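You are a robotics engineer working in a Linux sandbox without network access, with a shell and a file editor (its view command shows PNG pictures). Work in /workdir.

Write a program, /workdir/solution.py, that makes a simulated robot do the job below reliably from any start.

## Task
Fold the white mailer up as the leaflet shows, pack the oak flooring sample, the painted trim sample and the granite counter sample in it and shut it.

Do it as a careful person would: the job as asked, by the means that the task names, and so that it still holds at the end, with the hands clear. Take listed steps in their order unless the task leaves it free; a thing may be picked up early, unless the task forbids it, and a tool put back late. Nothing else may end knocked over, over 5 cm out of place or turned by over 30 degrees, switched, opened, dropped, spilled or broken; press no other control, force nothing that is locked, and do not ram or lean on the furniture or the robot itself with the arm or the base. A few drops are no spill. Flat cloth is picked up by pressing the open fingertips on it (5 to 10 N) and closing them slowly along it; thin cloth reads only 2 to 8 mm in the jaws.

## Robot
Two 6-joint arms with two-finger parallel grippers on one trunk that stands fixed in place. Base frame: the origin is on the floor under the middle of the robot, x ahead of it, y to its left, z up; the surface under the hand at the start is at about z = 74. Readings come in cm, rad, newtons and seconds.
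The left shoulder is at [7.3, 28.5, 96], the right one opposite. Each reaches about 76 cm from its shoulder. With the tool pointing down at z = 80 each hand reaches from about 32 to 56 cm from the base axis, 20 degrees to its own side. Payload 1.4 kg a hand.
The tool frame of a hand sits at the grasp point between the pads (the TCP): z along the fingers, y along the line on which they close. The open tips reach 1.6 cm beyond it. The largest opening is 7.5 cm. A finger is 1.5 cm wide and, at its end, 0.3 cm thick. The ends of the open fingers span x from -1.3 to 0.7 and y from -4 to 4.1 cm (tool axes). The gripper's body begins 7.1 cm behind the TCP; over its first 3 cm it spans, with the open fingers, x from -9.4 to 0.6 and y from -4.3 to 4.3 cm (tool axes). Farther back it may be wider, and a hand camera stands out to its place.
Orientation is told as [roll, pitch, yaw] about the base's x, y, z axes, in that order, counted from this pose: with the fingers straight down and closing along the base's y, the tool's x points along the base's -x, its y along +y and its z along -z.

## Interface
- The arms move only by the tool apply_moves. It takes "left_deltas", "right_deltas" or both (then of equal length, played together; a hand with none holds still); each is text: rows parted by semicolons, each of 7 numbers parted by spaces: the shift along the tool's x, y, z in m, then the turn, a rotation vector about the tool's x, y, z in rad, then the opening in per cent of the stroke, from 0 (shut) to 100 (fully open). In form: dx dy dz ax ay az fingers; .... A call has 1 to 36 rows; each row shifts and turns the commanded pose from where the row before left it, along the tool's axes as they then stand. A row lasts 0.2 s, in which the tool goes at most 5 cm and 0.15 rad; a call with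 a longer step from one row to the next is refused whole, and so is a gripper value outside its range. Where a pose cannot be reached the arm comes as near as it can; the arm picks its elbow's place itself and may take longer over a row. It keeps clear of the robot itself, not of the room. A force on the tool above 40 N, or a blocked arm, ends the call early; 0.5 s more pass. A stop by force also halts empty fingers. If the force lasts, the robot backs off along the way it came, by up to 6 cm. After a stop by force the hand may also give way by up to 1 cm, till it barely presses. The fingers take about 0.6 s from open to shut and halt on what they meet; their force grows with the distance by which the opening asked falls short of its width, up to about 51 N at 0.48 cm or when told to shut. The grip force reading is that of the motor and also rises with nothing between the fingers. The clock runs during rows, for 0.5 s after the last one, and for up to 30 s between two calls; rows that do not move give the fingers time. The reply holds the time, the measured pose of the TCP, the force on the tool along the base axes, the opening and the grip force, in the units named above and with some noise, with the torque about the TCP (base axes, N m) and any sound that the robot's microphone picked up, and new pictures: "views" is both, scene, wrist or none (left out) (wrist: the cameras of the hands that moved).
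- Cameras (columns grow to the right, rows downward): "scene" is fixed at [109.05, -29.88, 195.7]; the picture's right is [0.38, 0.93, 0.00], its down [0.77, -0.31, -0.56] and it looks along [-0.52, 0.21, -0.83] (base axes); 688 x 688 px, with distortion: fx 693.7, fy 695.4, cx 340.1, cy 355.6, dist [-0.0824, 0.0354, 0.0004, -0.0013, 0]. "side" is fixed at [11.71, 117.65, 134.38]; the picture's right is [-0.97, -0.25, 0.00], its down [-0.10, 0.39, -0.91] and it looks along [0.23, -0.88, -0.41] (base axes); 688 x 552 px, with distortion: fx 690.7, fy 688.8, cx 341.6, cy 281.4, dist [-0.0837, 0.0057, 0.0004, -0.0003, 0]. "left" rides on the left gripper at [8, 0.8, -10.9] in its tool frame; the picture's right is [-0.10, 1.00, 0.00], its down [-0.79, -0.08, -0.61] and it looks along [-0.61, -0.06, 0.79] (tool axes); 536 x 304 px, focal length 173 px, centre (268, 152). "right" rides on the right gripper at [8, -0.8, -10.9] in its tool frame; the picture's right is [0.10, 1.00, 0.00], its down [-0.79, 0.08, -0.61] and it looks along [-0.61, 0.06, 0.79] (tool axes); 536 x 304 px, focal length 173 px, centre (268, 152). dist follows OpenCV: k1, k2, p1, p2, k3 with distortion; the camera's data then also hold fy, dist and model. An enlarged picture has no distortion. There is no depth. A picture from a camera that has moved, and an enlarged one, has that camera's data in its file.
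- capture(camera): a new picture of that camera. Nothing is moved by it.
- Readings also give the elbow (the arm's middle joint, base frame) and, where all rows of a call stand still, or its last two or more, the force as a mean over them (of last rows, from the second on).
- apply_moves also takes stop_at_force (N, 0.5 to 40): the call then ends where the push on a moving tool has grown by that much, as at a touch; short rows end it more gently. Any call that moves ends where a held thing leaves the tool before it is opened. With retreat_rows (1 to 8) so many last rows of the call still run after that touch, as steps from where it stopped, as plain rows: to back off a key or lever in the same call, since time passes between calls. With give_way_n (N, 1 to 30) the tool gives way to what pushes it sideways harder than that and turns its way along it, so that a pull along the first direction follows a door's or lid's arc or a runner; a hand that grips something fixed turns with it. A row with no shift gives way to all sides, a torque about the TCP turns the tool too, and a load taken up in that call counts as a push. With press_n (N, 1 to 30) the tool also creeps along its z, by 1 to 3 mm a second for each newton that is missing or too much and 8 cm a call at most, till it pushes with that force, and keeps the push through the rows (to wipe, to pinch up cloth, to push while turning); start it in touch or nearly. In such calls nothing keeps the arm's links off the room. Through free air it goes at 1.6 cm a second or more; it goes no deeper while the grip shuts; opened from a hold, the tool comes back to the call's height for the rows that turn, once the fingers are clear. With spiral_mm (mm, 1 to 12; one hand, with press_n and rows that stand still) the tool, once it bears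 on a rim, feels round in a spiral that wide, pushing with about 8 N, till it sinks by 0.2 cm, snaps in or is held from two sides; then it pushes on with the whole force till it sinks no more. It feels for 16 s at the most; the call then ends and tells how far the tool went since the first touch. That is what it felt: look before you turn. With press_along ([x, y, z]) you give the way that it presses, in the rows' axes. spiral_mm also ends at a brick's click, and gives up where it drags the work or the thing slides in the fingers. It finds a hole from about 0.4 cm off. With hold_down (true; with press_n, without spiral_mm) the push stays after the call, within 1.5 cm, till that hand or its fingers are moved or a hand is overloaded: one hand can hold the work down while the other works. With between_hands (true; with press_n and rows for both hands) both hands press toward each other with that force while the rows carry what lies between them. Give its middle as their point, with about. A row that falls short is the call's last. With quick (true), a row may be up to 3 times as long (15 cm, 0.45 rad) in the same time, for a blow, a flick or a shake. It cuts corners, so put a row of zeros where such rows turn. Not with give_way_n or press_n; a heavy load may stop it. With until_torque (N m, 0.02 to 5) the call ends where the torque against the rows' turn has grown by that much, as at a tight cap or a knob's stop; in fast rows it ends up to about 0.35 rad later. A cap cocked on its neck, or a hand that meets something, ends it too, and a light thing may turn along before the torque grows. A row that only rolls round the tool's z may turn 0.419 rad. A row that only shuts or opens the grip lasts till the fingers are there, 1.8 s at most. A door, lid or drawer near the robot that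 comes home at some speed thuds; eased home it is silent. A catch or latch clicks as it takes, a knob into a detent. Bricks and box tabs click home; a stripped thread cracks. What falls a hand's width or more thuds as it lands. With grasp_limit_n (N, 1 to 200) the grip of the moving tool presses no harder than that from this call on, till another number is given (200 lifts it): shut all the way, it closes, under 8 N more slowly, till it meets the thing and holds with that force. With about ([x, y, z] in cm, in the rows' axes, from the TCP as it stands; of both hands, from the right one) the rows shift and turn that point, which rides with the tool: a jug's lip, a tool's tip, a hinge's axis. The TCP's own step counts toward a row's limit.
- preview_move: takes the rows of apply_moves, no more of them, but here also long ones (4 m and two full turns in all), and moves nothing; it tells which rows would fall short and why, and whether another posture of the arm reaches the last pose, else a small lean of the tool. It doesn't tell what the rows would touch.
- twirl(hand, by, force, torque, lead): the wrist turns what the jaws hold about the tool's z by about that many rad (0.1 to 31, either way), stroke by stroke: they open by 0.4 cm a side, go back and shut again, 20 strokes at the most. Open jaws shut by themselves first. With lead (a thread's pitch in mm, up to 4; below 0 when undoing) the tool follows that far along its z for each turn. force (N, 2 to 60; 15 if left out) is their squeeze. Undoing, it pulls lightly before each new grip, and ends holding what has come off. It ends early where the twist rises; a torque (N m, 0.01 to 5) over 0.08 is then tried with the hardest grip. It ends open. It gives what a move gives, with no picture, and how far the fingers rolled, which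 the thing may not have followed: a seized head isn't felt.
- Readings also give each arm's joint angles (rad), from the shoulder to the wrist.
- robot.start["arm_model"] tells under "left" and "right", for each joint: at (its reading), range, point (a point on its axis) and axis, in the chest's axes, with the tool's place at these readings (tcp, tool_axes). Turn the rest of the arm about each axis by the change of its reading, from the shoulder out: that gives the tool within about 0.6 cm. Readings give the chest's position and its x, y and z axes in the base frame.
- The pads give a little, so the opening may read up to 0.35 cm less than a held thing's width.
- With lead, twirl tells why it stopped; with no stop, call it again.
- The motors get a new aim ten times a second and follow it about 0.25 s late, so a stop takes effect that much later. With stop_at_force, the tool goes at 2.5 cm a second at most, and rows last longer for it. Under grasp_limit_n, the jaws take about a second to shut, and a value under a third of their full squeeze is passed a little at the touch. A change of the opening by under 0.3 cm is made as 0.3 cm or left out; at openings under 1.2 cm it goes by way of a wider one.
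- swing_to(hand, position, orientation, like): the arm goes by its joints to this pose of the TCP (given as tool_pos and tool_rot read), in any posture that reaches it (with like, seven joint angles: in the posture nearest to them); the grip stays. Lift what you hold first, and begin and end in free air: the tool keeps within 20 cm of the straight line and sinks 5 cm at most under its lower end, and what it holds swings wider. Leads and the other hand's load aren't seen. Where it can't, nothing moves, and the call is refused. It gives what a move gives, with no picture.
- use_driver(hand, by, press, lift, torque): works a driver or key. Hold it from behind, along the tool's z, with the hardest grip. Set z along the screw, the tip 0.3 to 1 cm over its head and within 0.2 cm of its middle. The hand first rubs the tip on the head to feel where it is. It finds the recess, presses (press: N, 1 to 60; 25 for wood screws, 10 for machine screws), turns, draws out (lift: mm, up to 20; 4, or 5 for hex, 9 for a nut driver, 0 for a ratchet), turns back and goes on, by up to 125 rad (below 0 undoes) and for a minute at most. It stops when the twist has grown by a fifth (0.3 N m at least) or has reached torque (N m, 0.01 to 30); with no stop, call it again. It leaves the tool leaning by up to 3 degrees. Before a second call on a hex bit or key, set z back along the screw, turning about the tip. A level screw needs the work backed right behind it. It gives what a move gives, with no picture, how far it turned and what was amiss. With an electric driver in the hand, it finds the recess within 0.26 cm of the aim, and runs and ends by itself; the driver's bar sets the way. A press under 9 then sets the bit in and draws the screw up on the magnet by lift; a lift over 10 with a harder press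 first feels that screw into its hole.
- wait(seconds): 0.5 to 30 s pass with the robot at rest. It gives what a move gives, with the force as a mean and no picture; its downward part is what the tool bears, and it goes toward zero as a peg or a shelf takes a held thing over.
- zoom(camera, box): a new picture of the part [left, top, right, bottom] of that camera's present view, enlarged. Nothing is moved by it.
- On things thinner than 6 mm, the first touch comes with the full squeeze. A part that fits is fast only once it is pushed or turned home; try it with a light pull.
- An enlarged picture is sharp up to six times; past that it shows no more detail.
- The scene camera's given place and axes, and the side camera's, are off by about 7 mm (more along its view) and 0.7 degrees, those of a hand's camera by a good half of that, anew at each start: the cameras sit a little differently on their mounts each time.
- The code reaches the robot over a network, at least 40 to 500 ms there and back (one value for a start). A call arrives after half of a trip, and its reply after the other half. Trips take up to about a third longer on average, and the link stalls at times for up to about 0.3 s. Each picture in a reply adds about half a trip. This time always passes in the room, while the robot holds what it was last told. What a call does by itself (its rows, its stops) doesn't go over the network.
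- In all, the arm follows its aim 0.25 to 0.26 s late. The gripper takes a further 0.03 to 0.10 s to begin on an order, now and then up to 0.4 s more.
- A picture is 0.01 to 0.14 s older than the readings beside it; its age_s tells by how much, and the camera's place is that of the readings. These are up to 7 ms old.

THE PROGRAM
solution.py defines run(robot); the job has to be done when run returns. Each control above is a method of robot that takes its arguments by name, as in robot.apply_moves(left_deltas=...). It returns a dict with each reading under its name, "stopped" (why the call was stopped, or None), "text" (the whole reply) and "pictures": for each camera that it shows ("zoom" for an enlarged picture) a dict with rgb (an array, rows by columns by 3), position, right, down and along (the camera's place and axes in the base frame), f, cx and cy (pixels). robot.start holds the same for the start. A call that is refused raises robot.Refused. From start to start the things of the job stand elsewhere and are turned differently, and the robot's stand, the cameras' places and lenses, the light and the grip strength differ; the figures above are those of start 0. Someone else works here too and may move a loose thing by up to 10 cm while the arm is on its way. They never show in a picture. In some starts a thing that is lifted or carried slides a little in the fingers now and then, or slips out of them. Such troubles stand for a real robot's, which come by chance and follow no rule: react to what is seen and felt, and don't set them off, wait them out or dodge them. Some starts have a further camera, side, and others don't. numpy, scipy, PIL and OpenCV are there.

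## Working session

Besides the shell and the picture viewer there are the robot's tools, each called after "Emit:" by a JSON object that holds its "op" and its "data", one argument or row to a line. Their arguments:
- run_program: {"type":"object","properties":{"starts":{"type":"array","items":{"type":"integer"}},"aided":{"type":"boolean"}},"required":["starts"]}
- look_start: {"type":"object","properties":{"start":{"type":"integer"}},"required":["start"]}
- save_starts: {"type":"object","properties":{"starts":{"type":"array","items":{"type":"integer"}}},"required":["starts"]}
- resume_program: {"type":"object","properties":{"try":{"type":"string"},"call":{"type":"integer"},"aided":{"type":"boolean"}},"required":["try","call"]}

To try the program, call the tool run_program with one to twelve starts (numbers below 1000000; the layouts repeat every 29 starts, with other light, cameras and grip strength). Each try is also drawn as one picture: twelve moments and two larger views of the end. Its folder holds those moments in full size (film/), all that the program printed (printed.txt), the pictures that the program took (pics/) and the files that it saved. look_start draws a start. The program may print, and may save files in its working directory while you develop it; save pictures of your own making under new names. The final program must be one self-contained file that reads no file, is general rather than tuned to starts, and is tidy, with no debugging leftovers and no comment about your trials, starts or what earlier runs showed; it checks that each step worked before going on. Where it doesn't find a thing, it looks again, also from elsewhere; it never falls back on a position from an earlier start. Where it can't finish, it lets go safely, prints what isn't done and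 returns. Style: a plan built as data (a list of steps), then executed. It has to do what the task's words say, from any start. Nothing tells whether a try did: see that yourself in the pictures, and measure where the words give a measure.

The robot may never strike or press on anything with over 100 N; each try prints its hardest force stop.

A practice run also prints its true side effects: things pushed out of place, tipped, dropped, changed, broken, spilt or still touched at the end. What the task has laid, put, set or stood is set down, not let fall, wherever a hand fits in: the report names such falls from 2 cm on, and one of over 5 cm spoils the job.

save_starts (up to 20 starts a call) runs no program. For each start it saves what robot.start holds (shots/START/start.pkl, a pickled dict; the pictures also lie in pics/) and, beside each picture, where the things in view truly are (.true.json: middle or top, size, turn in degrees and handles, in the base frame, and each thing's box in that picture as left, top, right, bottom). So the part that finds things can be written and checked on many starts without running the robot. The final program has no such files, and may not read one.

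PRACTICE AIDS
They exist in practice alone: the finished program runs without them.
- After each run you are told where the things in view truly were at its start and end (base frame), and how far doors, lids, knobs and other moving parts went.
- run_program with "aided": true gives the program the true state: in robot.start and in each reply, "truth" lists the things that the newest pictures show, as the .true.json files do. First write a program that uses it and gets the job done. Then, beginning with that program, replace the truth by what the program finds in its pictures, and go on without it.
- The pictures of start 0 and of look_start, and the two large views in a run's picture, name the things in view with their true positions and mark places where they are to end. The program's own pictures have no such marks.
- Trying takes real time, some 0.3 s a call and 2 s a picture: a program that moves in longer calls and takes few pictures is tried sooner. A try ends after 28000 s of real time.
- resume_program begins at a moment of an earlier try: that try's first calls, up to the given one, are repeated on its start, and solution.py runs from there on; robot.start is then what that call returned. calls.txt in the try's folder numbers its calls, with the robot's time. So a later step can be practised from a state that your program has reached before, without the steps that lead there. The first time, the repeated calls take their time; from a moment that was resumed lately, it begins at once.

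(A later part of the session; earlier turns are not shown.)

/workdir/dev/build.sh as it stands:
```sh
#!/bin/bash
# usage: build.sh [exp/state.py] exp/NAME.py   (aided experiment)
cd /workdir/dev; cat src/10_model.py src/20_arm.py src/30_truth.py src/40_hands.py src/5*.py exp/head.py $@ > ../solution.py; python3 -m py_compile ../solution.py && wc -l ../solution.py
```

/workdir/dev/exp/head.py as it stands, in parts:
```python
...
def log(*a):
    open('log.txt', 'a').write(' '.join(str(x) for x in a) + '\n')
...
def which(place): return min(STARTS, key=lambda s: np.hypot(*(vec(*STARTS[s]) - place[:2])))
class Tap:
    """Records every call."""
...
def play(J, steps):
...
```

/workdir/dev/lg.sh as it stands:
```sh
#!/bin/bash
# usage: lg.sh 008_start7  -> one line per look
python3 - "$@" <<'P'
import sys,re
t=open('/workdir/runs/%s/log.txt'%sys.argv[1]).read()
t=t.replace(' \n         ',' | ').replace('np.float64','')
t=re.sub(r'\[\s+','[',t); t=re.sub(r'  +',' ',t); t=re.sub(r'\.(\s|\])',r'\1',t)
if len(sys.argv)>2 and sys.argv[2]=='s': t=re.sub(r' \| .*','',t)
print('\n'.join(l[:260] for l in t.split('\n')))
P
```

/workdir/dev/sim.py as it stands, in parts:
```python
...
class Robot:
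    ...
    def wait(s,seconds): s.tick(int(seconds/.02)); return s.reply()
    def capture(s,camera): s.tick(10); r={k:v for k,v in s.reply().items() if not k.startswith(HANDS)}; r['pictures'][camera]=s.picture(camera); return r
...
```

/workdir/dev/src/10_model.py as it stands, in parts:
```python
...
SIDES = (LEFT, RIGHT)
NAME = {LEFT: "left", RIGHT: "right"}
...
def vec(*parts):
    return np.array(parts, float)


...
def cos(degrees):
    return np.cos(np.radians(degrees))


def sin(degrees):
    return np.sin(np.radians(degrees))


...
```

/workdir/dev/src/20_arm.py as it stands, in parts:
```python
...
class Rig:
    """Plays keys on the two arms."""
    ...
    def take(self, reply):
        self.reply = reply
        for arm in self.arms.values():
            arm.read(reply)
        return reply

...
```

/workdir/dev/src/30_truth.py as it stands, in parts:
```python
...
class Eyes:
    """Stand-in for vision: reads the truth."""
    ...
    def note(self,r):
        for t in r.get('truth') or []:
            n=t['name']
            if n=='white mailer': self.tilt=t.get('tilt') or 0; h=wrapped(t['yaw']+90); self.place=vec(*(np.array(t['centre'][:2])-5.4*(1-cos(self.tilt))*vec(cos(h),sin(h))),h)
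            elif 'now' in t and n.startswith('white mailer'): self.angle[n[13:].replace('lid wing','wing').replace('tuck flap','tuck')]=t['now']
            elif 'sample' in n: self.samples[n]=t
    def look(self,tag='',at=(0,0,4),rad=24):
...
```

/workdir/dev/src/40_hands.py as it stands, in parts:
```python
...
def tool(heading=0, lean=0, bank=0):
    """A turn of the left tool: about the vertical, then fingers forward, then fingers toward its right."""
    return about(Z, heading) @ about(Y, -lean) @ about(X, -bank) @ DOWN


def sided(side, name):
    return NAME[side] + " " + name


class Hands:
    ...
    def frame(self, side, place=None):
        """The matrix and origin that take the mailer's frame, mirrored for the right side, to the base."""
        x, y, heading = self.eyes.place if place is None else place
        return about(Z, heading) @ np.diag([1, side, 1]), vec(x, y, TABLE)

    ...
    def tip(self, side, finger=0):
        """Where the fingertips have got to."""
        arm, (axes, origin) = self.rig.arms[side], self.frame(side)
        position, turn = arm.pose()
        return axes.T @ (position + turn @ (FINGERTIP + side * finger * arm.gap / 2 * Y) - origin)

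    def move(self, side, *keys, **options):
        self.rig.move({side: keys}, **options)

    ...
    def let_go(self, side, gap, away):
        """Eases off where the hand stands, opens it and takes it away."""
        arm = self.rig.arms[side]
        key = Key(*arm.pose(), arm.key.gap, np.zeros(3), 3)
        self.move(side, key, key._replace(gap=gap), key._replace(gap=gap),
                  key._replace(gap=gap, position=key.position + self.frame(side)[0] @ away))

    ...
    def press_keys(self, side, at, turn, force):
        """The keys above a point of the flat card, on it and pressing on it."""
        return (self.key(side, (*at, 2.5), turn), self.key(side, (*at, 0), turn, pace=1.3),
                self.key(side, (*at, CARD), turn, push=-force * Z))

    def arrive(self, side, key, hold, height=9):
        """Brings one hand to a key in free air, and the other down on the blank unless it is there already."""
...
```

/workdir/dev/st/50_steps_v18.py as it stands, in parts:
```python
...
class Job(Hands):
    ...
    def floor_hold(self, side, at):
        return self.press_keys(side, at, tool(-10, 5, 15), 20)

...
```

```bash
cd /workdir; for s in 2 13 6; do dev/lg.sh 019_start$s s | cut -c1-200; done
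```

```text
start 2 [28.7 -6.6 4 ]
== slide_to [array([34.3, -9.7, 0 ])] call 0
0 slid t9 [30.9 -8.3 5 ] tilt 0
== slide_to [array([34.3, -9.7, 0 ])] call 5
1 slid t17 [30.7 -8.3 6 ] tilt 0
== slide_to [array([34.3, -9.7, 0 ])] call 10
2 slid t25 [32.9 -9.6 8 ] tilt 0
== slide_to [array([34.3, -9.7, 0 ])] call 15
3 slid t33 [33.5 -9.9 2 ] tilt 0
== lift_back_ear [1] call 20
 pre [-0.11 0.17 0.17] F [6 5 4]
4 ear lifted t49 [33.5 -9.9 2 ] tilt 0 lbe=37
== fold_back_ear [1] call 27
5 ear folded t59 [33.5 -9.9 2 ] tilt 0 lbe=87
== lift_inner_wall [1] call 32
 pre [0.05 0.56 0.05] F [-3 10 2]
6 inner lifted t73 [33.5 -9.9 2 ] tilt 0 liw=18
== lift_inner_wall [1] call 38
7 inner lifted t84 [33.5 -9.9 2 ] tilt 0 low=34 lwt=10 liw=33
== lift_back_ear [-1] call 44
 call 46 stops so far: 1, the hardest at 44 N|stopped in row 6 (left hand): the force on the tool passed its limit at 44 N (the readings are from after the stop); the commanded pose is now the measure
TROUBLE stopped in row 6 (left hand): the force on the tool passed its limit at 44 N (the readings are from after the stop); the commanded pose is now the measured one
 left [4.54 5.26 4.7 ] [2.3 -0.5 0.2] [-0.68 0.81 1.44 0.64 0.25 -0.58]
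 right [8.59 12.37 2.52] [-0.6 -0.3 -0.2] [0.12 0.75 1.63 0.75 -0.18 0.09]
8 TROUBLE t92 [32.9 -23.2 -10 ] tilt 1 low=0 lwt=8 liw=61
 call 48 stops so far: 1, the hardest at 44 N
 call 49 stops so far: 1, the hardest at 44 N
== lift_back_ear [-1] call 49
 IK left [-0.89 1.35 0.24 1.34 0.18 -0.55] -0.00
 call 50 stops so far: 1, the hardest at 44 N
 call 51 stops so far: 2, the hardest at 44 N|stopped in row 6 (left hand): the arm was blocked (hand on something outside); the commanded pose is now the measured one
TROUBLE stopped in row 6 (left hand): the arm was blocked (hand on something outside); the commanded pose is now the measured one
 left [1.93 7.3 0 ] [-2.1 2.8 0.4] [-0.87 1.44 0.41 1.09 0.25 -0.56]
 right [7.72 12.11 3.29] [0.4 -0.5 -0.5] [-0.32 0.64 1.81 0.73 -0.26 -0.16]
9 TROUBLE t104 [32.8 -23.2 -9 ] tilt 0 low=9 lwt=4 liw=36
 call 53 stops so far: 2, the hardest at 44 N
 call 54 stops so far: 2, the hardest at 44 N
== lift_back_ear [-1] call 54
 call 55 stops so far: 2, the hardest at 44 N
 call 56 stops so far: 2, the hardest at 44 N
 call 57 stops so far: 3, the hardest at 44 N|stopped in row 8 (left hand): the arm was blocked (hand on something outside); the commanded pose is now the measured one
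TROUBLE stopped in row 8 (left hand): the arm was blocked (hand on something outside); the commanded pose is now the measured one
 left [1.56 8.06 0.6 ] [0.3 -0.3 0.1] [-0.88 1.48 0.29 1.2 0.23 -0.57]
 right [7.21 12.45 0.86] [0.2 -0.3 -0.3] [-0.32 0.69 1.84 0.66 -0.25 -0.17]
10 TROUBLE t117 [32.9 -22.7 -9 ] tilt 0 lbe=68
 call 59 stops so far: 3, the hardest at 44 N
 call 60 stops so far: 3, the hardest at 44 N
== lift_back_ear [-1] call 60
 call 61 stops so far: 3, the hardest at 44 N
 call 62 stops so far: 3, the hardest at 44 N
 call 63 stops so far: 3, the hardest at 44 N
 pre [0.08 -2.02 0.19] F [1 2 2]
 call 64 stops so far: 3, the hardest at 44 N
11 ear lifted t136 [33 -19.7 -4 ] tilt 0
GAVE UP

start 13 [39.1 -1 -37 ]
== slide_to [array([36., -2., 0])] call 0
0 slid t9 [36.8 -1.7 -11 ] tilt 0
== slide_to [array([36., -2., 0])] call 5
1 slid t15 [36.5 -1.9 -2 ] tilt 0
== lift_back_ear [1] call 10
 pre [-0.2 -0.36 0.05] F [-4 9 5]
2 ear lifted t27 [36.6 -1.9 -2 ] tilt 0 lbe=23
== fold_back_ear [1] call 17
3 ear folded t35 [36.6 -1.9 -3 ] tilt 0 lbe=86
== lift_inner_wall [1] call 22
 pre [-0.33 0.09 -0.06] F [-5 9 4]
4 inner lifted t46 [36.6 -1.9 -2 ] tilt 0 lwt=6 liw=32
== lift_back_ear [-1] call 28
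 pre [0.09 -0.31 -0 ] F [4 4 2]
5 ear lifted t59 [36.6 -1.9 -2 ] tilt 0 rbe=18
== fold_back_ear [-1] call 35
6 ear folded t67 [36.6 -1.9 -2 ] tilt 0
== lift_inner_wall [-1] call 40
 pre [0.06 0.18 -0.11] F [-0 9 6]
7 inner lifted t78 [36.6 -1.9 -2 ] tilt 0 rwt=4 riw=33
== rock_back [] call 46
8 over ear t80 [36.6 -1.9 -2 ] tilt 0
9 rocked t93 [36.6 -1.9 -2 ] tilt 0 rbe=12
== take_front_wall [] call 56
 call 57 stops so far: 1, the hardest at 40 N|stopped in row 8 (left hand): the force on the tool passed its limit at 40 N (the readings are from after the stop); the commanded pose is now the measure
TROUBLE stopped in row 8 (left hand): the force on the tool passed its limit at 40 N (the readings are from after the stop); the commanded pose is now the measured one
 left [-8.75 0.48 0.58] [0.4 0.1 -0.4] [-0.71 0.56 2.49 -0.63 0.68 0.66]
 right [8.34 9.48 0.46] [-0.1 -0.1 0 ] [0.41 0.96 1.31 0.86 0.03 0.45]
10 TROUBLE t96 [36.7 -2 -2 ] tilt 0

start 6 [46.6 -1.5 -35 ]
== slide_to [array([38., -3., 0])] call 0
 IK left [-0.43 1.32 0.24 1.54 0.17 1.31] -0.01
0 slid t10 [41.2 -2.6 -15 ] tilt 0
== slide_to [array([38., -3., 0])] call 5
1 slid t17 [39.2 -3.4 -7 ] tilt 0
== slide_to [array([38., -3., 0])] call 10
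2 slid t24 [37.8 -3 -3 ] tilt 0
== lift_back_ear [1] call 15
 pre [-0.15 -0.79 0.09] F [-1 7 4]
3 ear lifted t38 [37.8 -3 -3 ] tilt 0 lbe=16
== fold_back_ear [1] call 22
4 ear folded t48 [37.8 -3 -3 ] tilt 0
== lift_inner_wall [1] call 27
 pre [0.02 -0.2 -0.02] F [-1 9 4]
5 inner lifted t60 [37.8 -3 -3 ] tilt 0 lwt=6 liw=20
== lift_back_ear [-1] call 33
 pre [-0.09 -0.48 0.05] F [-2 7 2]
6 ear lifted t75 [37.9 -3 -3 ] tilt 0 rbe=27
== fold_back_ear [-1] call 40
7 ear folded t84 [37.9 -2.9 -3 ] tilt 0 rbe=89
== lift_inner_wall [-1] call 45
 pre [0.01 0.04 -0.08] F [-1 8 4]
8 inner lifted t96 [37.9 -2.9 -3 ] tilt 0 rwt=22 riw=6
== rock_back [] call 51
9 over ear t100 [37.9 -2.9 -3 ] tilt 0
10 rocked t114 [38.1 -2.8 -5 ] tilt 16 bw=15 rbe=91
== take_front_wall [] call 61
11 straddled t117 [38.1 -2.8 -5 ] tilt 6 bw=5
12 front gripped t121 [38.6 -2.8 -5 ] tilt 7 bw=7
== fold_front_wall [] call 67
13 right off t128 [38.7 -2.8 -5 ] tilt 7 bw=9
 call 73 left hand out of reach, approached as far as the arm can: row 11 (row 11: joint 4 at its end (1 is at the shoulder); short by 1.2 cm and 0.035 rad)
TROUBLE the left hand fell short
 left [3.4 -0.3 1.45] [-9 1.5 17.6] [-0.44 1.59 0.32 1.47 1.11 1 ]
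 right [-7.86 15.88 10.34] [-0.4 0.8 -0.3] [0.15 0.11 2.28 0.77 -0.7 -1.4 ]
14 TROUBLE t132 [40.7 -4.2 -6 ] tilt 0 bw=11 lwt=-1 rbe=88
```

```bash
cd /workdir; cat dev/mont.py; ls runs/019_start9 | head -40; dev/lg.sh 019_start9 | grep -A1 -E "rocked|straddled|front gripped" | cut -c1-200;  dev/lg.sh 019_start6 | grep -A1 -E "rocked|straddled|front gripped" | cut -c1-200; python3 dev/mont.py 019_start9 's1[1-4].png' 2 700
```

```text
import sys,glob,cv2,numpy as np
d=sorted(glob.glob('/workdir/runs/*'))[-1] if len(sys.argv)<2 or sys.argv[1]=='-' else '/workdir/runs/'+sys.argv[1]
pat=sys.argv[2] if len(sys.argv)>2 else 's[0-9]*.png'
nc=int(sys.argv[3]) if len(sys.argv)>3 else 4
W=int(sys.argv[4]) if len(sys.argv)>4 else 400
fs=sorted(sum((glob.glob(d+'/'+p) for p in pat.split(',')),[]))
ims=[]
for f in fs:
    im=cv2.imread(f); H=int(W*0.8); k=min(W/im.shape[1],H/im.shape[0]); im=cv2.resize(im,None,fx=k,fy=k,interpolation=cv2.INTER_AREA)
    im=(255*(im/255.)**0.8).astype('u1'); o=np.zeros((H,W,3),'u1'); o[:im.shape[0],:im.shape[1]]=im[:H,:W]
    cv2.putText(o,f.split('/')[-1][:-4],(3,16),0,0.55,(0,255,255),2); ims.append(o)
while len(ims)%nc: ims.append(ims[0]*0)
cv2.imwrite('/workdir/pics/m.png',np.vstack([np.hstack(ims[i:i+nc]) for i in range(0,len(ims),nc)])); print(d,len(fs))
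calls.txt
film
film.png
log.txt
pics
printed.txt
rec.pkl
s00.png
s01.png
s02.png
s03.png
s04.png
s05.png
s06.png
s07.png
s08.png
s09.png
s10.png
s11.png
s12.png
s13.png
s14.png
s15.png
solution.py
states.pkl
11 rocked t113 [39.5 -1.8 -3 ] tilt 16 bw=16 riw=5 | l tip [-6.2 1 11.5] gap 7.51 F [1 -1 0] r tip [9.5 -8.7 2.2] gap 0.19 F [-8 -2 8]
== take_front_wall [] call 68
12 straddled t115 [39.5 -1.8 -3 ] tilt 11 bw=11 | l tip [-8.6 1.5 2.4] gap 7.51 F [-2 1 3] r tip [9.5 -8.7 2.3] gap 0.19 F [-3 0 8]
13 front gripped t118 [40.3 -1.7 -5 ] tilt 10 | l tip [-7.3 2.2 2.8] gap 0.00 F [2 -0 2] r tip [9.4 -8.6 2.3] gap 0.22 F [0 0 7]
== fold_front_wall [] call 74
10 rocked t114 [38.1 -2.8 -5 ] tilt 16 bw=15 rbe=91 | l tip [-6.2 1.4 11.2] gap 7.50 F [-0 0 -1] r tip [9.6 -9 2.3] gap 0.20 F [5 2 8]
== take_front_wall [] call 61
11 straddled t117 [38.1 -2.8 -5 ] tilt 6 bw=5 | l tip [-8.6 1.4 2.7] gap 7.50 F [0 -0 2] r tip [9.6 -9 2.2] gap 0.20 F [-2 0 7]
12 front gripped t121 [38.6 -2.8 -5 ] tilt 7 bw=7 | l tip [-6.9 2.6 2.9] gap 0.00 F [2 -2 -0] r tip [9.4 -8.9 2.2] gap 0.20 F [-2 -0 7]
== fold_front_wall [] call 67
/workdir/runs/019_start9 4
```

View /workdir/pics/m.png

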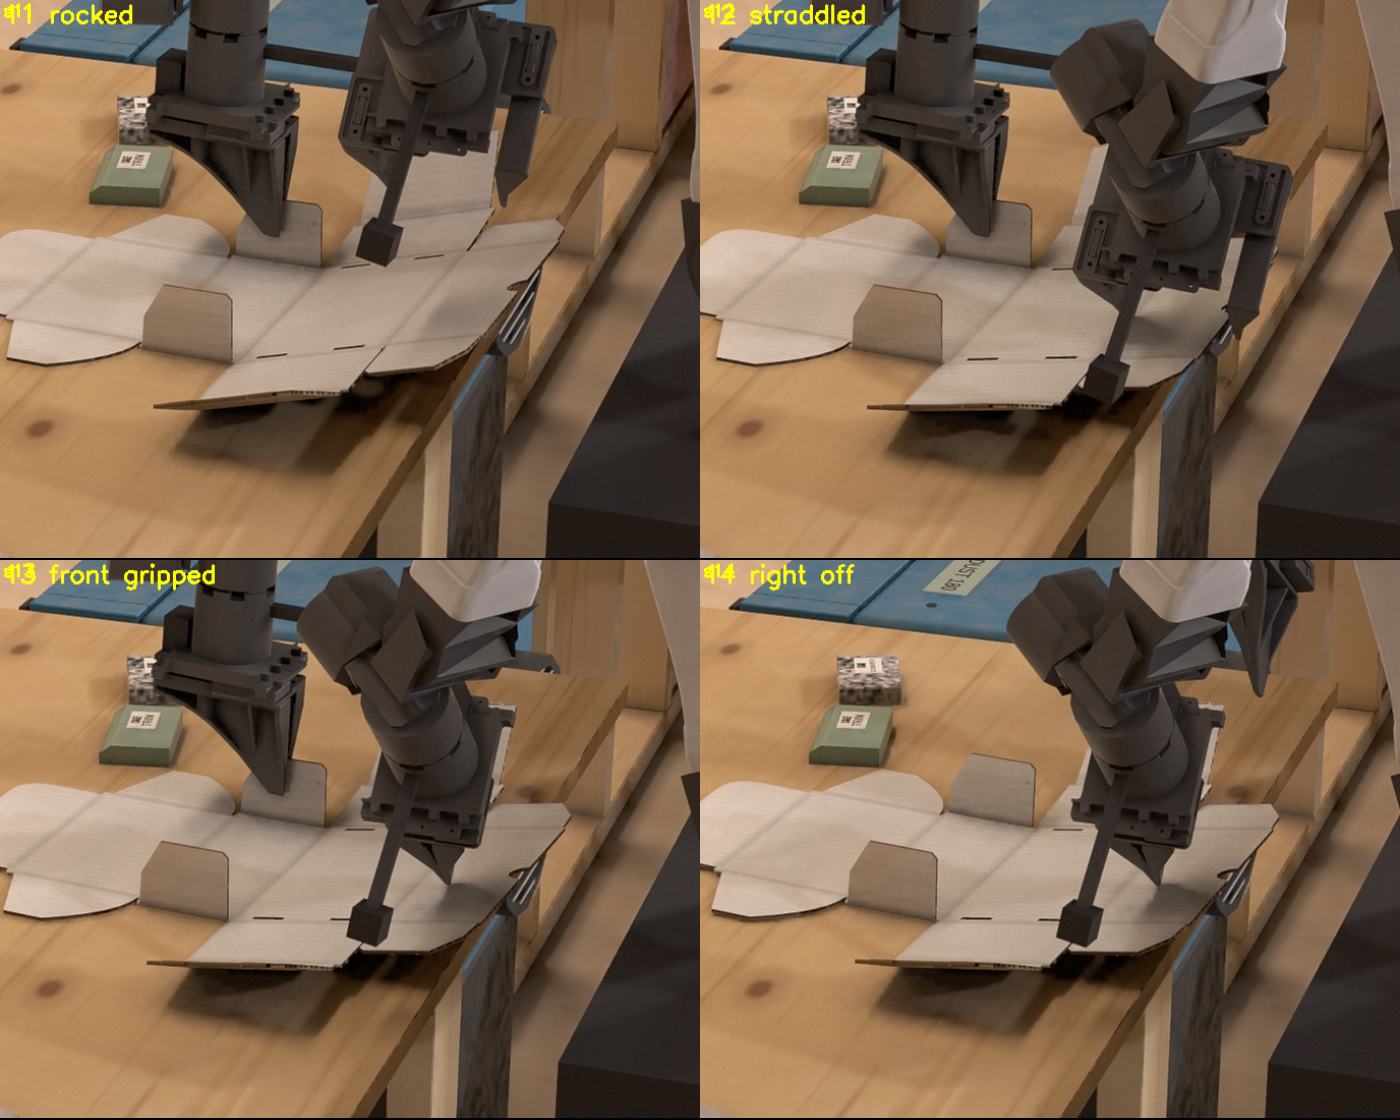

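```bash
cd /workdir
ls dev/st dev/exp; grep -n "def lift_front_wall" -A32 dev/st/50_steps_v18.py; grep -n "def lift_edge" -A40 dev/st/40_hands_v18.py; cat dev/t.py; cat dev/pre.py
```

```text
dev/exp:
e11.py
e14.py
e15.py
e16.py
e17.py
e18.py
e19.py
e20.py
head.py
state.py

dev/st:
40_hands_v18.py
50_steps_v18.py
Abox.arm
Abox.pk
Aears.arm
Aears.pk
Afears.arm
Afears.pk
Afront.arm
Afront.pk
Aheld.arm
Aheld.pk
Bbox.arm
Bbox.pk
Bears.arm
Bears.pk
Bfears.arm
Bfears.pk
Bfront.arm
Bfront.pk
Bheld.arm
Bheld.pk
Bpacked.arm
Bpacked.pk
Bshut.arm
Bshut.pk
Bwings.arm
Bwings.pk
Cbox.arm
Cbox.pk
Cears.arm
Cears.pk
Cfears.arm
Cfears.pk
Cfront.arm
Cfront.pk
Cheld.arm
Cheld.pk
back.arm
back.pk
collpairs.pkl
ears.arm
ears.pk
ears34.arm
ears34.pk
ears37.arm
ears37.pk
fears.arm
fears.pk
front.arm
front.pk
held.arm
held.pk
slid.arm
slid.pk
walls37.arm
walls37.pk
76:    def lift_front_wall(self, side, overhang, pull, lean=0, top=76, attempt=0):
77-        self.lift_edge(side, (-5.4, 4.5 + 0.4 * attempt), X, 7.06, self.eyes.angle["front wall"], top, tool(-90, lean, -11), -1,
78-                       self.front_hold(-side, 2), (FULL_GAP, 2.5), 2.2, overhang, pull, 2.5 if self.rig.arms[-side].key.push.any() else 9)
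79-        if top > 20: self.eyes.look('front lifted')
80-
81-    def fold_front_wall(self, side):
82-        turn, hinge = tool(-90, 30, 0), vec(-5.4, 6, 0.15)
83-        keys = self.crease(side, hinge, -X, Z, 5, turn, self.eyes.angle["front wall"], 155, 5.0, 3, 2, 9)
84-        self.arrive(side, self.key(side, hinge + (-8, 0, 6), turn), self.front_hold(-side, 4), 6)
85-        self.move(side, self.key(side, hinge + (-8, 0, 1.2), turn, pace=2), *keys[:-2])
86-        self.eyes.look('front over')
87-        self.move(side, *keys[-2:], self.key(side, hinge + (0, 0, 10), turn))
88-        self.eyes.look('front folded')
89-
90-    def fold_front_ear(self, side):
91-        wall = self.eyes.angle["front wall"]
92-
93-        def on_wall(angle, height, gap, **more):
94-            at = vec(-5.4 - height * cos(angle), 6.3, 0.15 + height * sin(angle))
95-            return self.key(-side, at, tool(-90, 35, angle - 90), gap, **more)
96-
97-        turn, hinge = tool(-90, 38, 10), vec(-5.7, 9, 3.8)
98-        self.reach({-side: on_wall(90, 10, 5), side: self.key(side, hinge + (-2.5, 3.4, 6), turn)})
99-        self.rig.move({-side: [on_wall(90, 4.8, 5, pace=2), on_wall(90, 4.8, 0), on_wall(90, 4.8, 0), on_wall(84, 4.8, 0, push=-8 * Z)],
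100-                       side: [self.key(side, hinge + (-2.5, 3.4, 0), turn, pace=2)]}, grasp_limit_n=30)
101-        self.eyes.look('wall held')
102-        self.move(side, *self.crease(side, hinge, Y, X, 3.4, turn, 0, 155, 2.0, 1.5), self.key(side, hinge + (3, 3, 6), turn))
103-        self.eyes.look('front ear')
104-        self.move(-side, on_wall(90, 4.8, 0), on_wall(90, 4.8, 3), on_wall(90, 10, 3))
105-        self.eyes.look('released')
106-
107-    def scoop_key(self, side, y, z, lean, bank, gap=0, **more):
108-        return self.key(side, (0.5, y, z), tool(0, lean, bank), gap, -1, **{"pace": 1.2, **more})
83:    def lift_edge(self, side, hinge, inward, width, start, top, turn, finger, hold, gaps, drag, overhang=False, pull=0, height=9):
84-        """Presses a pad against a flap's edge and takes it up, while the other hand holds the blank."""
85-        def ray(angle):
86-            return sin(angle) * Z - cos(angle) * inward
87-
88-        def key(at, angle=0, **more):
89-            return self.key(side, at, turn, np.interp(angle, (25, 65), gaps), finger, **more)
90-
91-        press, rise = 8, width * sin(start)
92-        overlap = 1.3 if overhang else np.clip(rise - 0.4, 0, 1.3)
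93-        edge = vec(*hinge, 0) + width * ray(start) + overlap * turn[:, 2]
94-        free = overhang or rise > 0.7
95-        light = hold[-1]._replace(push=-9 * Z)
96-        self.arrive(side, key(edge - 1.2 * inward + (2.2 + overlap) * Z), (*hold[:-1], light) if pull and not free else hold, height)
97-        if free:
98-            self.move(side, key(edge - 1.2 * inward, pace=1.3), key(edge, pace=0.8))
99-            angles, down = np.arange(start, top, 7), 0
100-        else:
101-            down = 4
102-            if pull:
103-                spot, back = edge - 0.9 * inward, -self.frame(side)[0] @ inward
104-                self.move(side, key(spot - 0.2 * Z, pace=1.3), key(spot, push=-5 * Z), key(spot, push=2 * inward - 6 * Z))
105-                self.move(-side, *[light._replace(position=light.position + pull * back, push=light.push + 4.5 * back, pace=0.7)] * 2)
106-                self.eyes.note(self.rig.reply); log('      pulled', self.eyes.place, np.round(self.tip(side, finger) - edge, 2))
107-                self.move(-side, hold[-1]._replace(position=light.position + 0.9 * back))
108-                edge = self.tip(side, finger) * [1, 1, 0]
109-                self.move(side, key(edge, push=5 * inward - 5 * Z), key(edge, push=press * inward - down * Z))
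110-            else:
111-                self.move(side, key(edge - 1.2 * inward - 0.2 * Z, pace=1.3), key(edge - 1.2 * inward, push=-3 * Z),
112-                          key(edge, push=-down * Z, pace=0.8), *(key(edge, push=share * press * inward - down * Z) for share in (0, 0.5, 1)))
113-            log('      pre', np.round(self.tip(side, finger) - edge, 2), np.degrees(rotvec(self.frame(side)[0].T @ self.rig.arms[side].pose()[1] @ np.diag([1, side, 1]) @ turn.T)).round(0), 'F', (self.frame(side)[0].T @ self.rig.arms[side].force).round(0))
114-            edge = self.tip(side, finger) + max(0, (edge - self.tip(side, finger)) @ inward - 0.3) * inward
115-            angles = [a for a in (0, 0.25, 0.5, 1, 2, 4, 7, 10, *range(18, 90, 10)) if a < top]
116-        centre = edge - width * ray(start * (not down))
117-        keys = [key(centre + width * ray(angle), angle, pace=0.5 if angle < 30 else 0.9,
118-                    push=np.interp(angle, (0, 0.5, 1, 2, 10), (-0.6 * down, -0.4 * down, -0.1 * down, 0, drag)) * ray(angle + 90)
119-                    - np.interp(angle, (20, 60), (press, 3)) * ray(angle)) for angle in (*angles, top)]
120-        end = centre + width * ray(top)
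121-        if width > 7:
122-            self.move(side, *keys); keys = []; self.eyes.note(self.rig.reply)
123-            log('      TOP %.0f: %.1f' % (top, self.eyes.angle['front wall']), np.round(self.tip(side, finger) - end, 1), self.eyes.place)
"""usage in scripts: from t import *; J=job(state or box...)"""
import sys,os,time,glob; sys.path.insert(0,'/workdir/dev')
import sim
from sim import pickle
def log(*a): print(*a)
def source(vis=False): return ''.join(open(f).read() for f in sorted(glob.glob('/workdir/dev/src/[1-5]*.py')) if ('truth' in f)<=(not vis) and ('eyes' in f)<=vis)
exec(source(os.environ.get('VIS')=='1'))
np.set_printoptions(suppress=True,precision=2,linewidth=200)
def job(state=None,**kw):
    r=sim.Robot(**kw)
    if state:
        r.load(open('/workdir/dev/st/%s.pk'%state,'rb').read()); r.start=r.reply('both')
    rig=Rig(r); J=Job(rig,Eyes(rig))
    if state:
        for s,a in pickle.load(open('/workdir/dev/st/%s.arm'%state,'rb')).items(): a['key']=Key(*a['key']); rig.arms[s].__dict__.update(a)
    return J,r
def keep(J,name):
    os.makedirs('/workdir/dev/st',exist_ok=True); open('/workdir/dev/st/%s.pk'%name,'wb').write(J.rig.robot.save())
    pickle.dump({s:{**a.__dict__,'key':tuple(a.key)} for s,a in J.rig.arms.items()},open('/workdir/dev/st/%s.arm'%name,'wb'))
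def do(J,name,*a):
    r=J.rig.robot; r.hits={}; r.near={}; t=r.d.time
    try: getattr(J,name)(*a)
    except Trouble as e: print('TROUBLE',e,[v for k,v in J.rig.reply.items() if 'reach' in k]); r.snap('TROUBLE'); return False
    finally:
        H={}
        for (a_,b),v in r.hits.items(): k=a_[0]+a_[2:] if a_[1] in 'pn' else a_; H[k+'>'+b]=max(H.get(k+'>'+b,0),v)
        print('==',name,a,'%.0fs'%(r.d.time-t),' '.join('%s:%s/%s/%s@%s'%(k,*v) for k,v in r.near.items()),'|',' '.join('%s %.0f'%x for x in H.items() if x[1]>.2))
    return True
"""pre-flight: runs the built solution.py on the stand-in. usage: [RES=RUN:CALL] pre.py x y heading edge"""
import sys,os,pickle; sys.path.insert(0,'/workdir/dev'); import sim, numpy as np, mujoco
os.makedirs('/tmp/pre',exist_ok=True); os.chdir('/tmp/pre'); os.system('rm -f /tmp/pre/*')
a=[float(x) for x in sys.argv[1:]]
if os.environ.get('RES'):
    run,call=os.environ['RES'].split(':'); A,place,ang,S=pickle.load(open('/workdir/runs/%s/states.pkl'%run,'rb'))[int(call)]
    r=sim.Robot(box=place,edge=a[-1],samples={n:(*t['centre'][:2],t['yaw'],max(0,t['centre'][2]-74.8)) for n,t in S.items()})
    N={'fear':'front ear','bear':'back ear','outer':'outer wall','top':'wall top','inner':'inner wall','wing':'wing','front':'front wall','back':'back wall','lid':'lid','tuck':'tuck'}
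    for i,n in enumerate(r.cn):
        v=ang[N[n] if n in N else {'L':'left ','R':'right '}[n[-1]]+N[n[:-1]]]; r.d.qpos[r.cq[i]]=np.radians(v); r.emax[i]=abs(v); r.set[i]=v if 'ear' in n or n=='front' or v<25 else .55*v
    for s,h in((1,'left'),(-1,'right')):
        r.d.qpos[r.qi[h]]=A[s]['joints']; r.d.qpos[r.fq[h]]=A[s]['gap']/200+.0006; r.cmd[h]=A[s]['told']; r.aim[h]=r.K[h].ik(*r.cmd[h])[0]; r.servo[h]=r.aim[h].copy(); r.g[h]=r.gs[h]=A[s]['key'][2]; r.lim[h]=8 if A[s]['gap']>.5 else 35
    mujoco.mj_forward(r.m,r.d); r.tick(5); r.start=r.reply('both')
else: r=sim.Robot(box=a[:3],edge=a[3])
r.every=float(os.environ.get('FILM',0))
g={'__name__':'sol'}; exec(open('/workdir/solution.py').read(),g); g['run'](r)
os.system('cut -c1-170 log.txt | grep -v "^     " | tail -%s'%os.environ.get('N','12')); print(r.near)
if r.film: r.sheet(cols=6,size=320,film=r.film[::1+len(r.film)//37])
```

```bash
cd /workdir/dev; grep -n "def front_hold" -A3 st/50_steps_v18.py; cat > exp/e21.py <<'E'
def height(J, side, what):
    A = J.eyes.angle
    if what == 'front': return 7.06 * sin(A['front wall'])
    if what == 'ear': return 4.85 * sin(A[sided(side, 'back ear')])
    a, b, c = np.cumsum([A[sided(side, n)] for n in ('outer wall', 'wall top', 'inner wall')])
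    return 7.1 * sin(a) + .68 * sin(b) + 6.7 * sin(c)
def peek(J, side, what):
    R = J.rig.robot
    if hasattr(R.r, 'snap'): J.eyes.note(J.rig.take(R.wait(seconds=.3)))
    else: J.eyes.note(R.capture(camera=NAME[side]))
    return height(J, side, what)
def trial(J, side, what, bank, rows, press, lean, down=4, top=None):
    if what == 'front': turn, finger, inward, edge, gap, width, hold = tool(-90, lean, -bank), -1, X, vec(-12.46, 4.5, 0), 5.5, 7.06, J.press_keys(-side, (2, 5), tool(-10, 5, 20), 20)
    elif what == 'ear': turn, finger, inward, edge, gap, width, hold = tool(0, lean, bank), 1, -Y, vec(8.4, 13.85, 0), 5.5, 4.85, J.floor_hold(-side, (4, 6))
    else: turn, finger, inward, edge, gap, width, hold = tool(0, lean, bank), 1, -Y, vec(0, 23.8, 0), 5.5, 6.9, J.floor_hold(-side, (4, 6))
    key = lambda at, **m: J.key(side, at, turn, gap, finger, **m)
    h0 = height(J, side, what)
    J.arrive(side, key(edge - 1.3 * inward + 2.2 * Z), hold, 1 if J.rig.arms[-side].key.push.any() and trial.last == (side, what) else 9); trial.last = (side, what)
    J.move(side, key(edge - 1.3 * inward - 0.2 * Z, pace=1.3), key(edge - 1.3 * inward, push=-3 * Z), key(edge, push=-down * Z, pace=0.8), *(key(edge, push=s * press * inward - down * Z) for s in (0, .5, 1)))
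    p0 = J.tip(side, finger); F = J.frame(side)[0].T @ J.rig.arms[side].force
    edge = p0 + max(0, (edge - p0) @ inward - 0.3) * inward
    if top:
        ray = lambda a: sin(a) * Z - cos(a) * inward
        keys = [key(edge - width * ray(0) + width * ray(a), pace=5, push=1.5 * ray(a + 90) - np.interp(a, (20, 60), (press, 3)) * ray(a)) for a in np.linspace(0, top, rows + 1)[1:]]
        end = edge - width * ray(0) + width * ray(top)
        J.move(side, key(edge, push=press * inward - .3 * down * Z), *keys); p1 = J.tip(side, finger); h1 = peek(J, side, what)
        J.move(side, key(end), key(end - 1 * inward + 7 * Z, pace=2)); h2 = peek(J, side, what)
    else:
        lift = 1.1 if what == 'front' else 1.8
        keys = [key(edge, push=press * inward - s * down * Z) for s in ((.6, .4, .1, 0) if rows > 3 else ())]
        keys += [key(edge + s * lift * Z, pace=5, push=press * inward + s * Z) for s in np.arange(1, rows + 1) / rows]
        J.move(side, *keys); p1 = J.tip(side, finger); h1 = peek(J, side, what)
        J.rig.wait(1.5); h2 = peek(J, side, what)
        J.move(side, key(edge + lift * Z), key(edge - 1.3 * inward + 2.2 * Z)); peek(J, side, what)
    log('T', NAME[side][0], what, 'bank', bank, 'rows', rows, 'press', press, 'lean', lean, 'top', top, '| h0 %.2f tip %.2f h %.2f later %.2f' % (h0, p1[2] - p0[2], h1, h2), 'd', np.round((p1 - p0)[:2], 1), 'p0', np.round(p0, 1), 'F', F.round(0))
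trial.last = None
def run(robot):
    rig = Rig(Tap(robot)); J = Job(rig, Eyes(rig)); s = which(J.eyes.place); log('start', s, J.eyes.place)
    goal = vec(*{24: (39, 2, 0), 25: (39, 3, 0), 9: (41, -3, 3), 7: (36, -7, -3), 28: (35, -6, -12), 17: (41, -3, 0), 4: (35, -9, 0)}[s])
    play(J, [('slide_to', goal, lambda: np.linalg.norm((J.eyes.place - goal) * [1, .5, .25]) < 2.0)])
    V = [(11, 5, 8, 0), (11, 1, 8, 0), (0, 5, 8, 0), (0, 1, 8, 0), (25, 5, 8, 0), (25, 1, 8, 0), (-10, 2, 8, 0), (11, 2, 4, 0), (11, 2, 8, 15), (40, 2, 8, 0)]
    rng = np.random.default_rng(s)
    todo = [(d, 'inner', *V[i]) for d in SIDES for i in rng.permutation(len(V))]
    W = [(11, 5, 8, 0), (11, 1, 8, 0), (0, 5, 8, 0), (0, 1, 8, 0), (11, 1, 8, 25), (0, 2, 5, 0)]
    todo += [(-1, 'front', *W[i]) for i in rng.permutation(len(W))]
    todo += [(-1, 'front', 8, 4, 8, 0, 2, 70), (-1, 'ear', 8, 4, 8, 0, 4, 80), (-1, 'inner', 8, 4, 8, 0, 4, 80), (1, 'ear', 8, 4, 8, 0, 4, 80), (1, 'inner', 8, 4, 8, 0, 4, 80)]
    for t in todo:
        try: trial(J, *t)
        except Trouble as e:
            log('TROUBLE', t, e)
            try:
                for d in SIDES: J.let_go(d, 3, 6 * Z + 2 * Y)
                J.eyes.look('TROUBLE')
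            except Trouble: return
    J.eyes.look('end')
E
./build.sh exp/e21.py; N=60 python3 pre.py 41 3.7 -1 26.3
```

```text
73:    def front_hold(self, side, y):
74-        return self.press_keys(side, (4.2, y), tool(*self.hold_turn), 21)
75-
76-    def lift_front_wall(self, side, overhang, pull, lean=0, top=76, attempt=0):
854 ../solution.py
start 24 [41.   3.7 -1. ]
== slide_to [array([39.,  2.,  0.])] call 0
0 slid         t8 [38.9  1.9 -0.4] tilt 0  
T l inner bank 25 rows 5 press 8 lean 0 top None | h0 -0.00 tip 2.20 h 2.18 later 2.25 d [-0.2 -0.4] p0 [ 0.  23.8  0.1] F [3. 9. 6.]
T l inner bank 11 rows 5 press 8 lean 0 top None | h0 0.78 tip 2.21 h 3.02 later 3.09 d [-0.  -0.6] p0 [-0.2 23.6  0.1] F [0. 7. 6.]
T l inner bank 25 rows 1 press 8 lean 0 top None | h0 1.45 tip 2.60 h 5.33 later 5.46 d [-0.1 -2.2] p0 [ 0.1 23.   0.1] F [3. 6. 5.]
T l inner bank -10 rows 2 press 8 lean 0 top None | h0 2.33 tip 1.86 h 1.45 later 1.46 d [ 0.8 -4.3] p0 [ 0.  25.1  1.5] F [-6. 14. 12.]
T l inner bank 0 rows 1 press 8 lean 0 top None | h0 1.45 tip 2.24 h 2.25 later 2.30 d [-0.2 -0.4] p0 [ 0.1 23.8  0.3] F [-4. 10.  7.]
T l inner bank 0 rows 5 press 8 lean 0 top None | h0 1.24 tip 2.18 h 2.20 later 2.25 d [-0.  -0.4] p0 [ 0.2 23.8  0.3] F [-4. 10.  8.]
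T l inner bank 11 rows 1 press 8 lean 0 top None | h0 1.08 tip 2.30 h 3.46 later 3.54 d [-0.1 -0.8] p0 [-0.1 23.5  0.1] F [-1.  8.  6.]
T l inner bank 40 rows 2 press 8 lean 0 top None | h0 1.93 tip 2.86 h 5.90 later 5.97 d [-0.4 -2.5] p0 [-0.5 21.8  0.2] F [2. 2. 2.]
T l inner bank 11 rows 2 press 4 lean 0 top None | h0 3.16 tip 2.06 h 3.90 later 3.84 d [ 0.2 -2.4] p0 [ 0.1 25.1  0. ] F [-0.  7.  6.]
T l inner bank 11 rows 2 press 8 lean 15 top None | h0 3.10 tip 2.09 h 5.37 later 5.43 d [-0.3 -3.3] p0 [-0.  25.   0.2] F [-2. 11.  9.]
T r inner bank 11 rows 1 press 8 lean 0 top None | h0 0.01 tip 2.00 h 2.01 later 2.08 d [-0.2 -0.3] p0 [-0.1 23.8  0.1] F [-4.  8.  7.]
T r inner bank 11 rows 2 press 4 lean 0 top None | h0 0.55 tip 1.91 h 2.46 later 2.49 d [-0.2 -1.7] p0 [-0.  25.1  0. ] F [-5.  8.  7.]
T r inner bank 11 rows 5 press 8 lean 0 top None | h0 0.62 tip 2.09 h 2.68 later 2.77 d [-0.  -0.5] p0 [-0.2 23.7  0.1] F [-3.  8.  7.]
T r inner bank 11 rows 2 press 8 lean 15 top None | h0 1.18 tip 2.10 h 3.36 later 3.41 d [-0.1 -1.7] p0 [-0.2 24.4  0.2] F [-5. 10.  9.]
T r inner bank 25 rows 5 press 8 lean 0 top None | h0 1.71 tip 2.75 h 5.69 later 5.79 d [ 0.  -2.5] p0 [ 0.2 22.8  0.1] F [3. 5. 5.]
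T r inner bank 40 rows 2 press 8 lean 0 top None | h0 2.66 tip 2.94 h 6.00 later 6.05 d [-0.3 -2.6] p0 [-0.6 21.8  0.2] F [2. 2. 2.]
T r inner bank 0 rows 5 press 8 lean 0 top None | h0 3.42 tip 2.33 h 2.34 later 2.39 d [-0.  -0.5] p0 [ 0.4 23.8  0.3] F [-4. 10.  6.]
T r inner bank 25 rows 1 press 8 lean 0 top None | h0 2.51 tip 2.57 h 6.37 later 6.47 d [-0.3 -2.5] p0 [-0.1 22.2  0.1] F [2. 4. 4.]
T r inner bank -10 rows 2 press 8 lean 0 top None | h0 3.77 tip 1.96 h 2.88 later 2.87 d [ 1.  -4.2] p0 [-0.  24.9  1.5] F [-6. 14. 12.]
T r inner bank 0 rows 1 press 8 lean 0 top None | h0 2.88 tip 2.30 h 2.39 later 2.45 d [-0.1 -0.5] p0 [ 0.2 23.7  0.3] F [-4. 10.  6.]
T r front bank 11 rows 1 press 8 lean 0 top None | h0 -0.01 tip 0.28 h 0.11 later 0.11 d [0.  0.2] p0 [-12.3   5.1  -0.6] F [-9.  4.  2.]
T r front bank 0 rows 1 press 8 lean 0 top None | h0 0.01 tip 1.17 h 1.25 later 1.31 d [0.7 0.5] p0 [-12.2   4.3   0.3] F [-11.   3.   6.]
T r front bank 0 rows 2 press 5 lean 0 top None | h0 0.48 tip 1.21 h 1.25 later 1.28 d [0.1 0. ] p0 [-12.3   4.4   0.3] F [-8.  3.  6.]
T r front bank 11 rows 1 press 8 lean 25 top None | h0 0.62 tip 0.24 h 0.62 later 0.62 d [0.  0.1] p0 [-13.7   4.9  -0.2] F [-15.   3.   9.]
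T r front bank 0 rows 5 press 8 lean 0 top None | h0 0.62 tip 1.35 h 1.59 later 1.63 d [1.  0.7] p0 [-12.2   4.5   0.3] F [-12.   3.   6.]
T r front bank 11 rows 5 press 8 lean 0 top None | h0 0.80 tip 1.46 h 2.27 later 2.32 d [0.9 0.5] p0 [-12.1   4.6   0.1] F [-10.   3.   5.]
T r front bank 8 rows 4 press 8 lean 0 top 70 | h0 1.19 tip 5.67 h 6.54 later 3.96 d [4.4 0.1] p0 [-12.2   4.5   0. ] F [-11.   3.   3.]
T r ear bank 8 rows 4 press 8 lean 0 top 80 | h0 -0.01 tip 4.69 h 2.85 later 2.85 d [-1.5 -5. ] p0 [ 6.9 13.8  0. ] F [-5.  9.  5.]
T r inner bank 8 rows 4 press 8 lean 0 top 80 | h0 2.67 tip 6.39 h 8.21 later 6.43 d [-0. -6.] p0 [ 0.1 23.4  0. ] F [6. 7. 5.]
T l ear bank 8 rows 4 press 8 lean 0 top 80 | h0 0.01 tip 4.88 h 4.77 later 3.14 d [-0.  -3.8] p0 [ 8.3 13.8  0. ] F [-6. 10.  5.]
T l inner bank 8 rows 4 press 8 lean 0 top 80 | h0 3.19 tip 6.42 h 9.14 later 6.49 d [ 0.  -5.6] p0 [-0.  22.9  0. ] F [-4.  8.  5.]
1 end          t318 [41.4  2.2 13. ] tilt 0 fw=34 lbe=40 low=10 lwt=18 liw=20 rbe=36 row=8 rwt=17 riw=27 
{'el': (12.9, 'rw1', 'lelb', 207.8), 'hh': (0.6, 'lrail', 'rpbase', 277.0), 'beam': (4.7, 'rw2', 'beam', 211.5)}
```

```bash
cd /workdir/dev; sed -i "s/lift = 1.1 if what == 'front' else 1.8/lift = 0.75 if what == 'front' else 0.8/; s/push=press \* inward + s \* Z)/push=press * inward + .5 * s * Z)/; s/J.move(side, key(edge + lift \* Z), key/J.move(side, key(edge + .3 * Z, push=2 * inward), key(edge - .8 * inward + .5 * Z), key/" exp/e21.py; ./build.sh exp/e21.py; N=60 python3 pre.py 41 3.7 -1 26.3 | cut -c1-130
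```

```text
854 ../solution.py
start 24 [41.   3.7 -1. ]
== slide_to [array([39.,  2.,  0.])] call 0
0 slid         t8 [38.9  1.9 -0.4] tilt 0  
T l inner bank 25 rows 5 press 8 lean 0 top None | h0 -0.00 tip 0.88 h 0.84 later 0.87 d [-0.2 -0.1] p0 [ 0.  23.8  0.1] F [3. 9. 
T l inner bank 11 rows 5 press 8 lean 0 top None | h0 -0.04 tip 0.76 h 0.72 later 0.73 d [-0.3 -0.1] p0 [-0.4 23.8  0. ] F [0. 7. 
T l inner bank 25 rows 1 press 8 lean 0 top None | h0 -0.03 tip 0.82 h 0.81 later 0.83 d [-0.4 -0.1] p0 [ 0.2 23.8  0.1] F [3. 9. 
T l inner bank -10 rows 2 press 8 lean 0 top None | h0 -0.04 tip 0.80 h -0.03 later -0.03 d [ 0.9 -4.2] p0 [ 0.2 24.9  1.5] F [-6.
T l inner bank 0 rows 1 press 8 lean 0 top None | h0 -0.03 tip 0.95 h 0.96 later 0.99 d [-0.1 -0.1] p0 [-0.  23.8  0.3] F [-4. 10.
T l inner bank 0 rows 5 press 8 lean 0 top None | h0 -0.04 tip 0.73 h 0.72 later 0.74 d [-0.1 -0.1] p0 [ 0.  23.8  0.3] F [-5. 10.
T l inner bank 11 rows 1 press 8 lean 0 top None | h0 -0.03 tip 0.81 h 0.80 later 0.81 d [-0.1 -0.1] p0 [-0.1 23.8  0.1] F [-2.  8
T l inner bank 40 rows 2 press 8 lean 0 top None | h0 -0.04 tip 0.89 h 0.87 later 0.90 d [-0.2 -0.1] p0 [ 0.3 23.8  0.2] F [3. 9. 
T l inner bank 11 rows 2 press 4 lean 0 top None | h0 -0.04 tip 0.83 h 0.77 later 0.80 d [-0.1 -1.4] p0 [-0.2 25.2  0. ] F [-3.  8
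T l inner bank 11 rows 2 press 8 lean 15 top None | h0 -0.03 tip 0.83 h 0.77 later 0.78 d [-0.1 -1.4] p0 [-0.2 25.1  0.2] F [-4. 1
T r inner bank 11 rows 1 press 8 lean 0 top None | h0 0.02 tip 0.82 h 0.82 later 0.86 d [-0.1 -0.1] p0 [-0.1 23.8  0.1] F [-1.  8.
T r inner bank 11 rows 2 press 4 lean 0 top None | h0 -0.04 tip 0.75 h 0.68 later 0.70 d [-0.1 -1.4] p0 [ 0.1 25.2  0. ] F [-2.  8
T r inner bank 11 rows 5 press 8 lean 0 top None | h0 -0.04 tip 0.79 h 0.75 later 0.77 d [-0.1 -0.1] p0 [-0.  23.8  0.1] F [-1.  8
T r inner bank 11 rows 2 press 8 lean 15 top None | h0 -0.05 tip 0.82 h 0.79 later 0.80 d [-0.1 -1.3] p0 [-0.1 25.   0.2] F [-3. 1
T r inner bank 25 rows 5 press 8 lean 0 top None | h0 -0.04 tip 0.98 h 0.95 later 0.99 d [-0.1 -0.1] p0 [ 0.2 23.8  0.2] F [3. 9. 
T r inner bank 40 rows 2 press 8 lean 0 top None | h0 -0.04 tip 0.96 h 0.92 later 0.96 d [-0.1 -0.1] p0 [ 0.3 23.7  0.2] F [3. 9. 
T r inner bank 0 rows 5 press 8 lean 0 top None | h0 -0.04 tip 1.08 h -0.05 later -0.01 d [ 0.6 -3.5] p0 [ 0.2 23.2  0.3] F [-4.  
T r inner bank 25 rows 1 press 8 lean 0 top None | h0 -0.04 tip 0.86 h 0.84 later 0.86 d [-0.1 -0.1] p0 [ 0.  23.8  0.1] F [3. 8. 
T r inner bank -10 rows 2 press 8 lean 0 top None | h0 -0.04 tip 0.86 h -0.04 later -0.04 d [ 0.8 -4.3] p0 [ 0.3 24.9  1.5] F [-6.
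T r inner bank 0 rows 1 press 8 lean 0 top None | h0 -0.04 tip 0.98 h 0.97 later 1.00 d [-0.1 -0.1] p0 [ 0.  23.8  0.3] F [-5. 10.
T r front bank 11 rows 1 press 8 lean 0 top None | h0 -0.02 tip 0.04 h 0.04 later 0.04 d [0.1 0.1] p0 [-12.2   5.1  -0.6] F [-9.  
T r front bank 0 rows 1 press 8 lean 0 top None | h0 0.00 tip 0.64 h 0.65 later 0.69 d [0.6 0.4] p0 [-12.2   4.3   0.3] F [-11.   
T r front bank 0 rows 2 press 5 lean 0 top None | h0 0.00 tip 1.33 h -0.00 later 0.01 d [ 2.9 -0.9] p0 [-12.3   4.3   0.3] F [-9. 
T r front bank 11 rows 1 press 8 lean 25 top None | h0 -0.01 tip 0.01 h 0.00 later -0.00 d [-0.  0.] p0 [-13.7   5.   -0.2] F [-14
T r front bank 0 rows 5 press 8 lean 0 top None | h0 0.01 tip 0.80 h 0.82 later 0.85 d [1.  0.7] p0 [-12.2   4.5   0.3] F [-12.   
T r front bank 11 rows 5 press 8 lean 0 top None | h0 -0.00 tip 0.94 h 0.90 later 0.94 d [1.  0.7] p0 [-12.4   4.7   0.1] F [-11. 
T r front bank 8 rows 4 press 8 lean 0 top 70 | h0 -0.01 tip 6.36 h 2.79 later 2.79 d [ 5.5 -0.2] p0 [-12.3   4.5   0.1] F [-11.  
T r ear bank 8 rows 4 press 8 lean 0 top 80 | h0 -0.01 tip 3.66 h -0.01 later -0.01 d [-2.3 -5. ] p0 [ 5.8 12.5  0.4] F [-1.  6.  
T r inner bank 8 rows 4 press 8 lean 0 top 80 | h0 -0.05 tip 6.96 h 6.83 later 4.44 d [-0.4 -5.6] p0 [ 0.  23.8  0. ] F [7. 9. 5.]
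T l ear bank 8 rows 4 press 8 lean 0 top 80 | h0 0.01 tip 4.86 h 4.75 later 3.10 d [-0.  -3.8] p0 [ 8.3 13.8  0. ] F [-5. 10.  5.]
T l inner bank 8 rows 4 press 8 lean 0 top 80 | h0 -0.04 tip 6.85 h 6.74 later 4.35 d [-0.4 -5.3] p0 [-0.1 23.8  0. ] F [-4. 10.  
1 end          t323 [41.4  2.1 16.7] tilt 0 fw=23 lbe=40 lwt=11 liw=29 rwt=13 riw=27 
{'hh': (0.5, 'lrail', 'rpbase', 282.4), 'el': (13.7, 'rw1', 'lelb', 212.0), 'beam': (4.4, 'rw2', 'beam', 215.9)}
```

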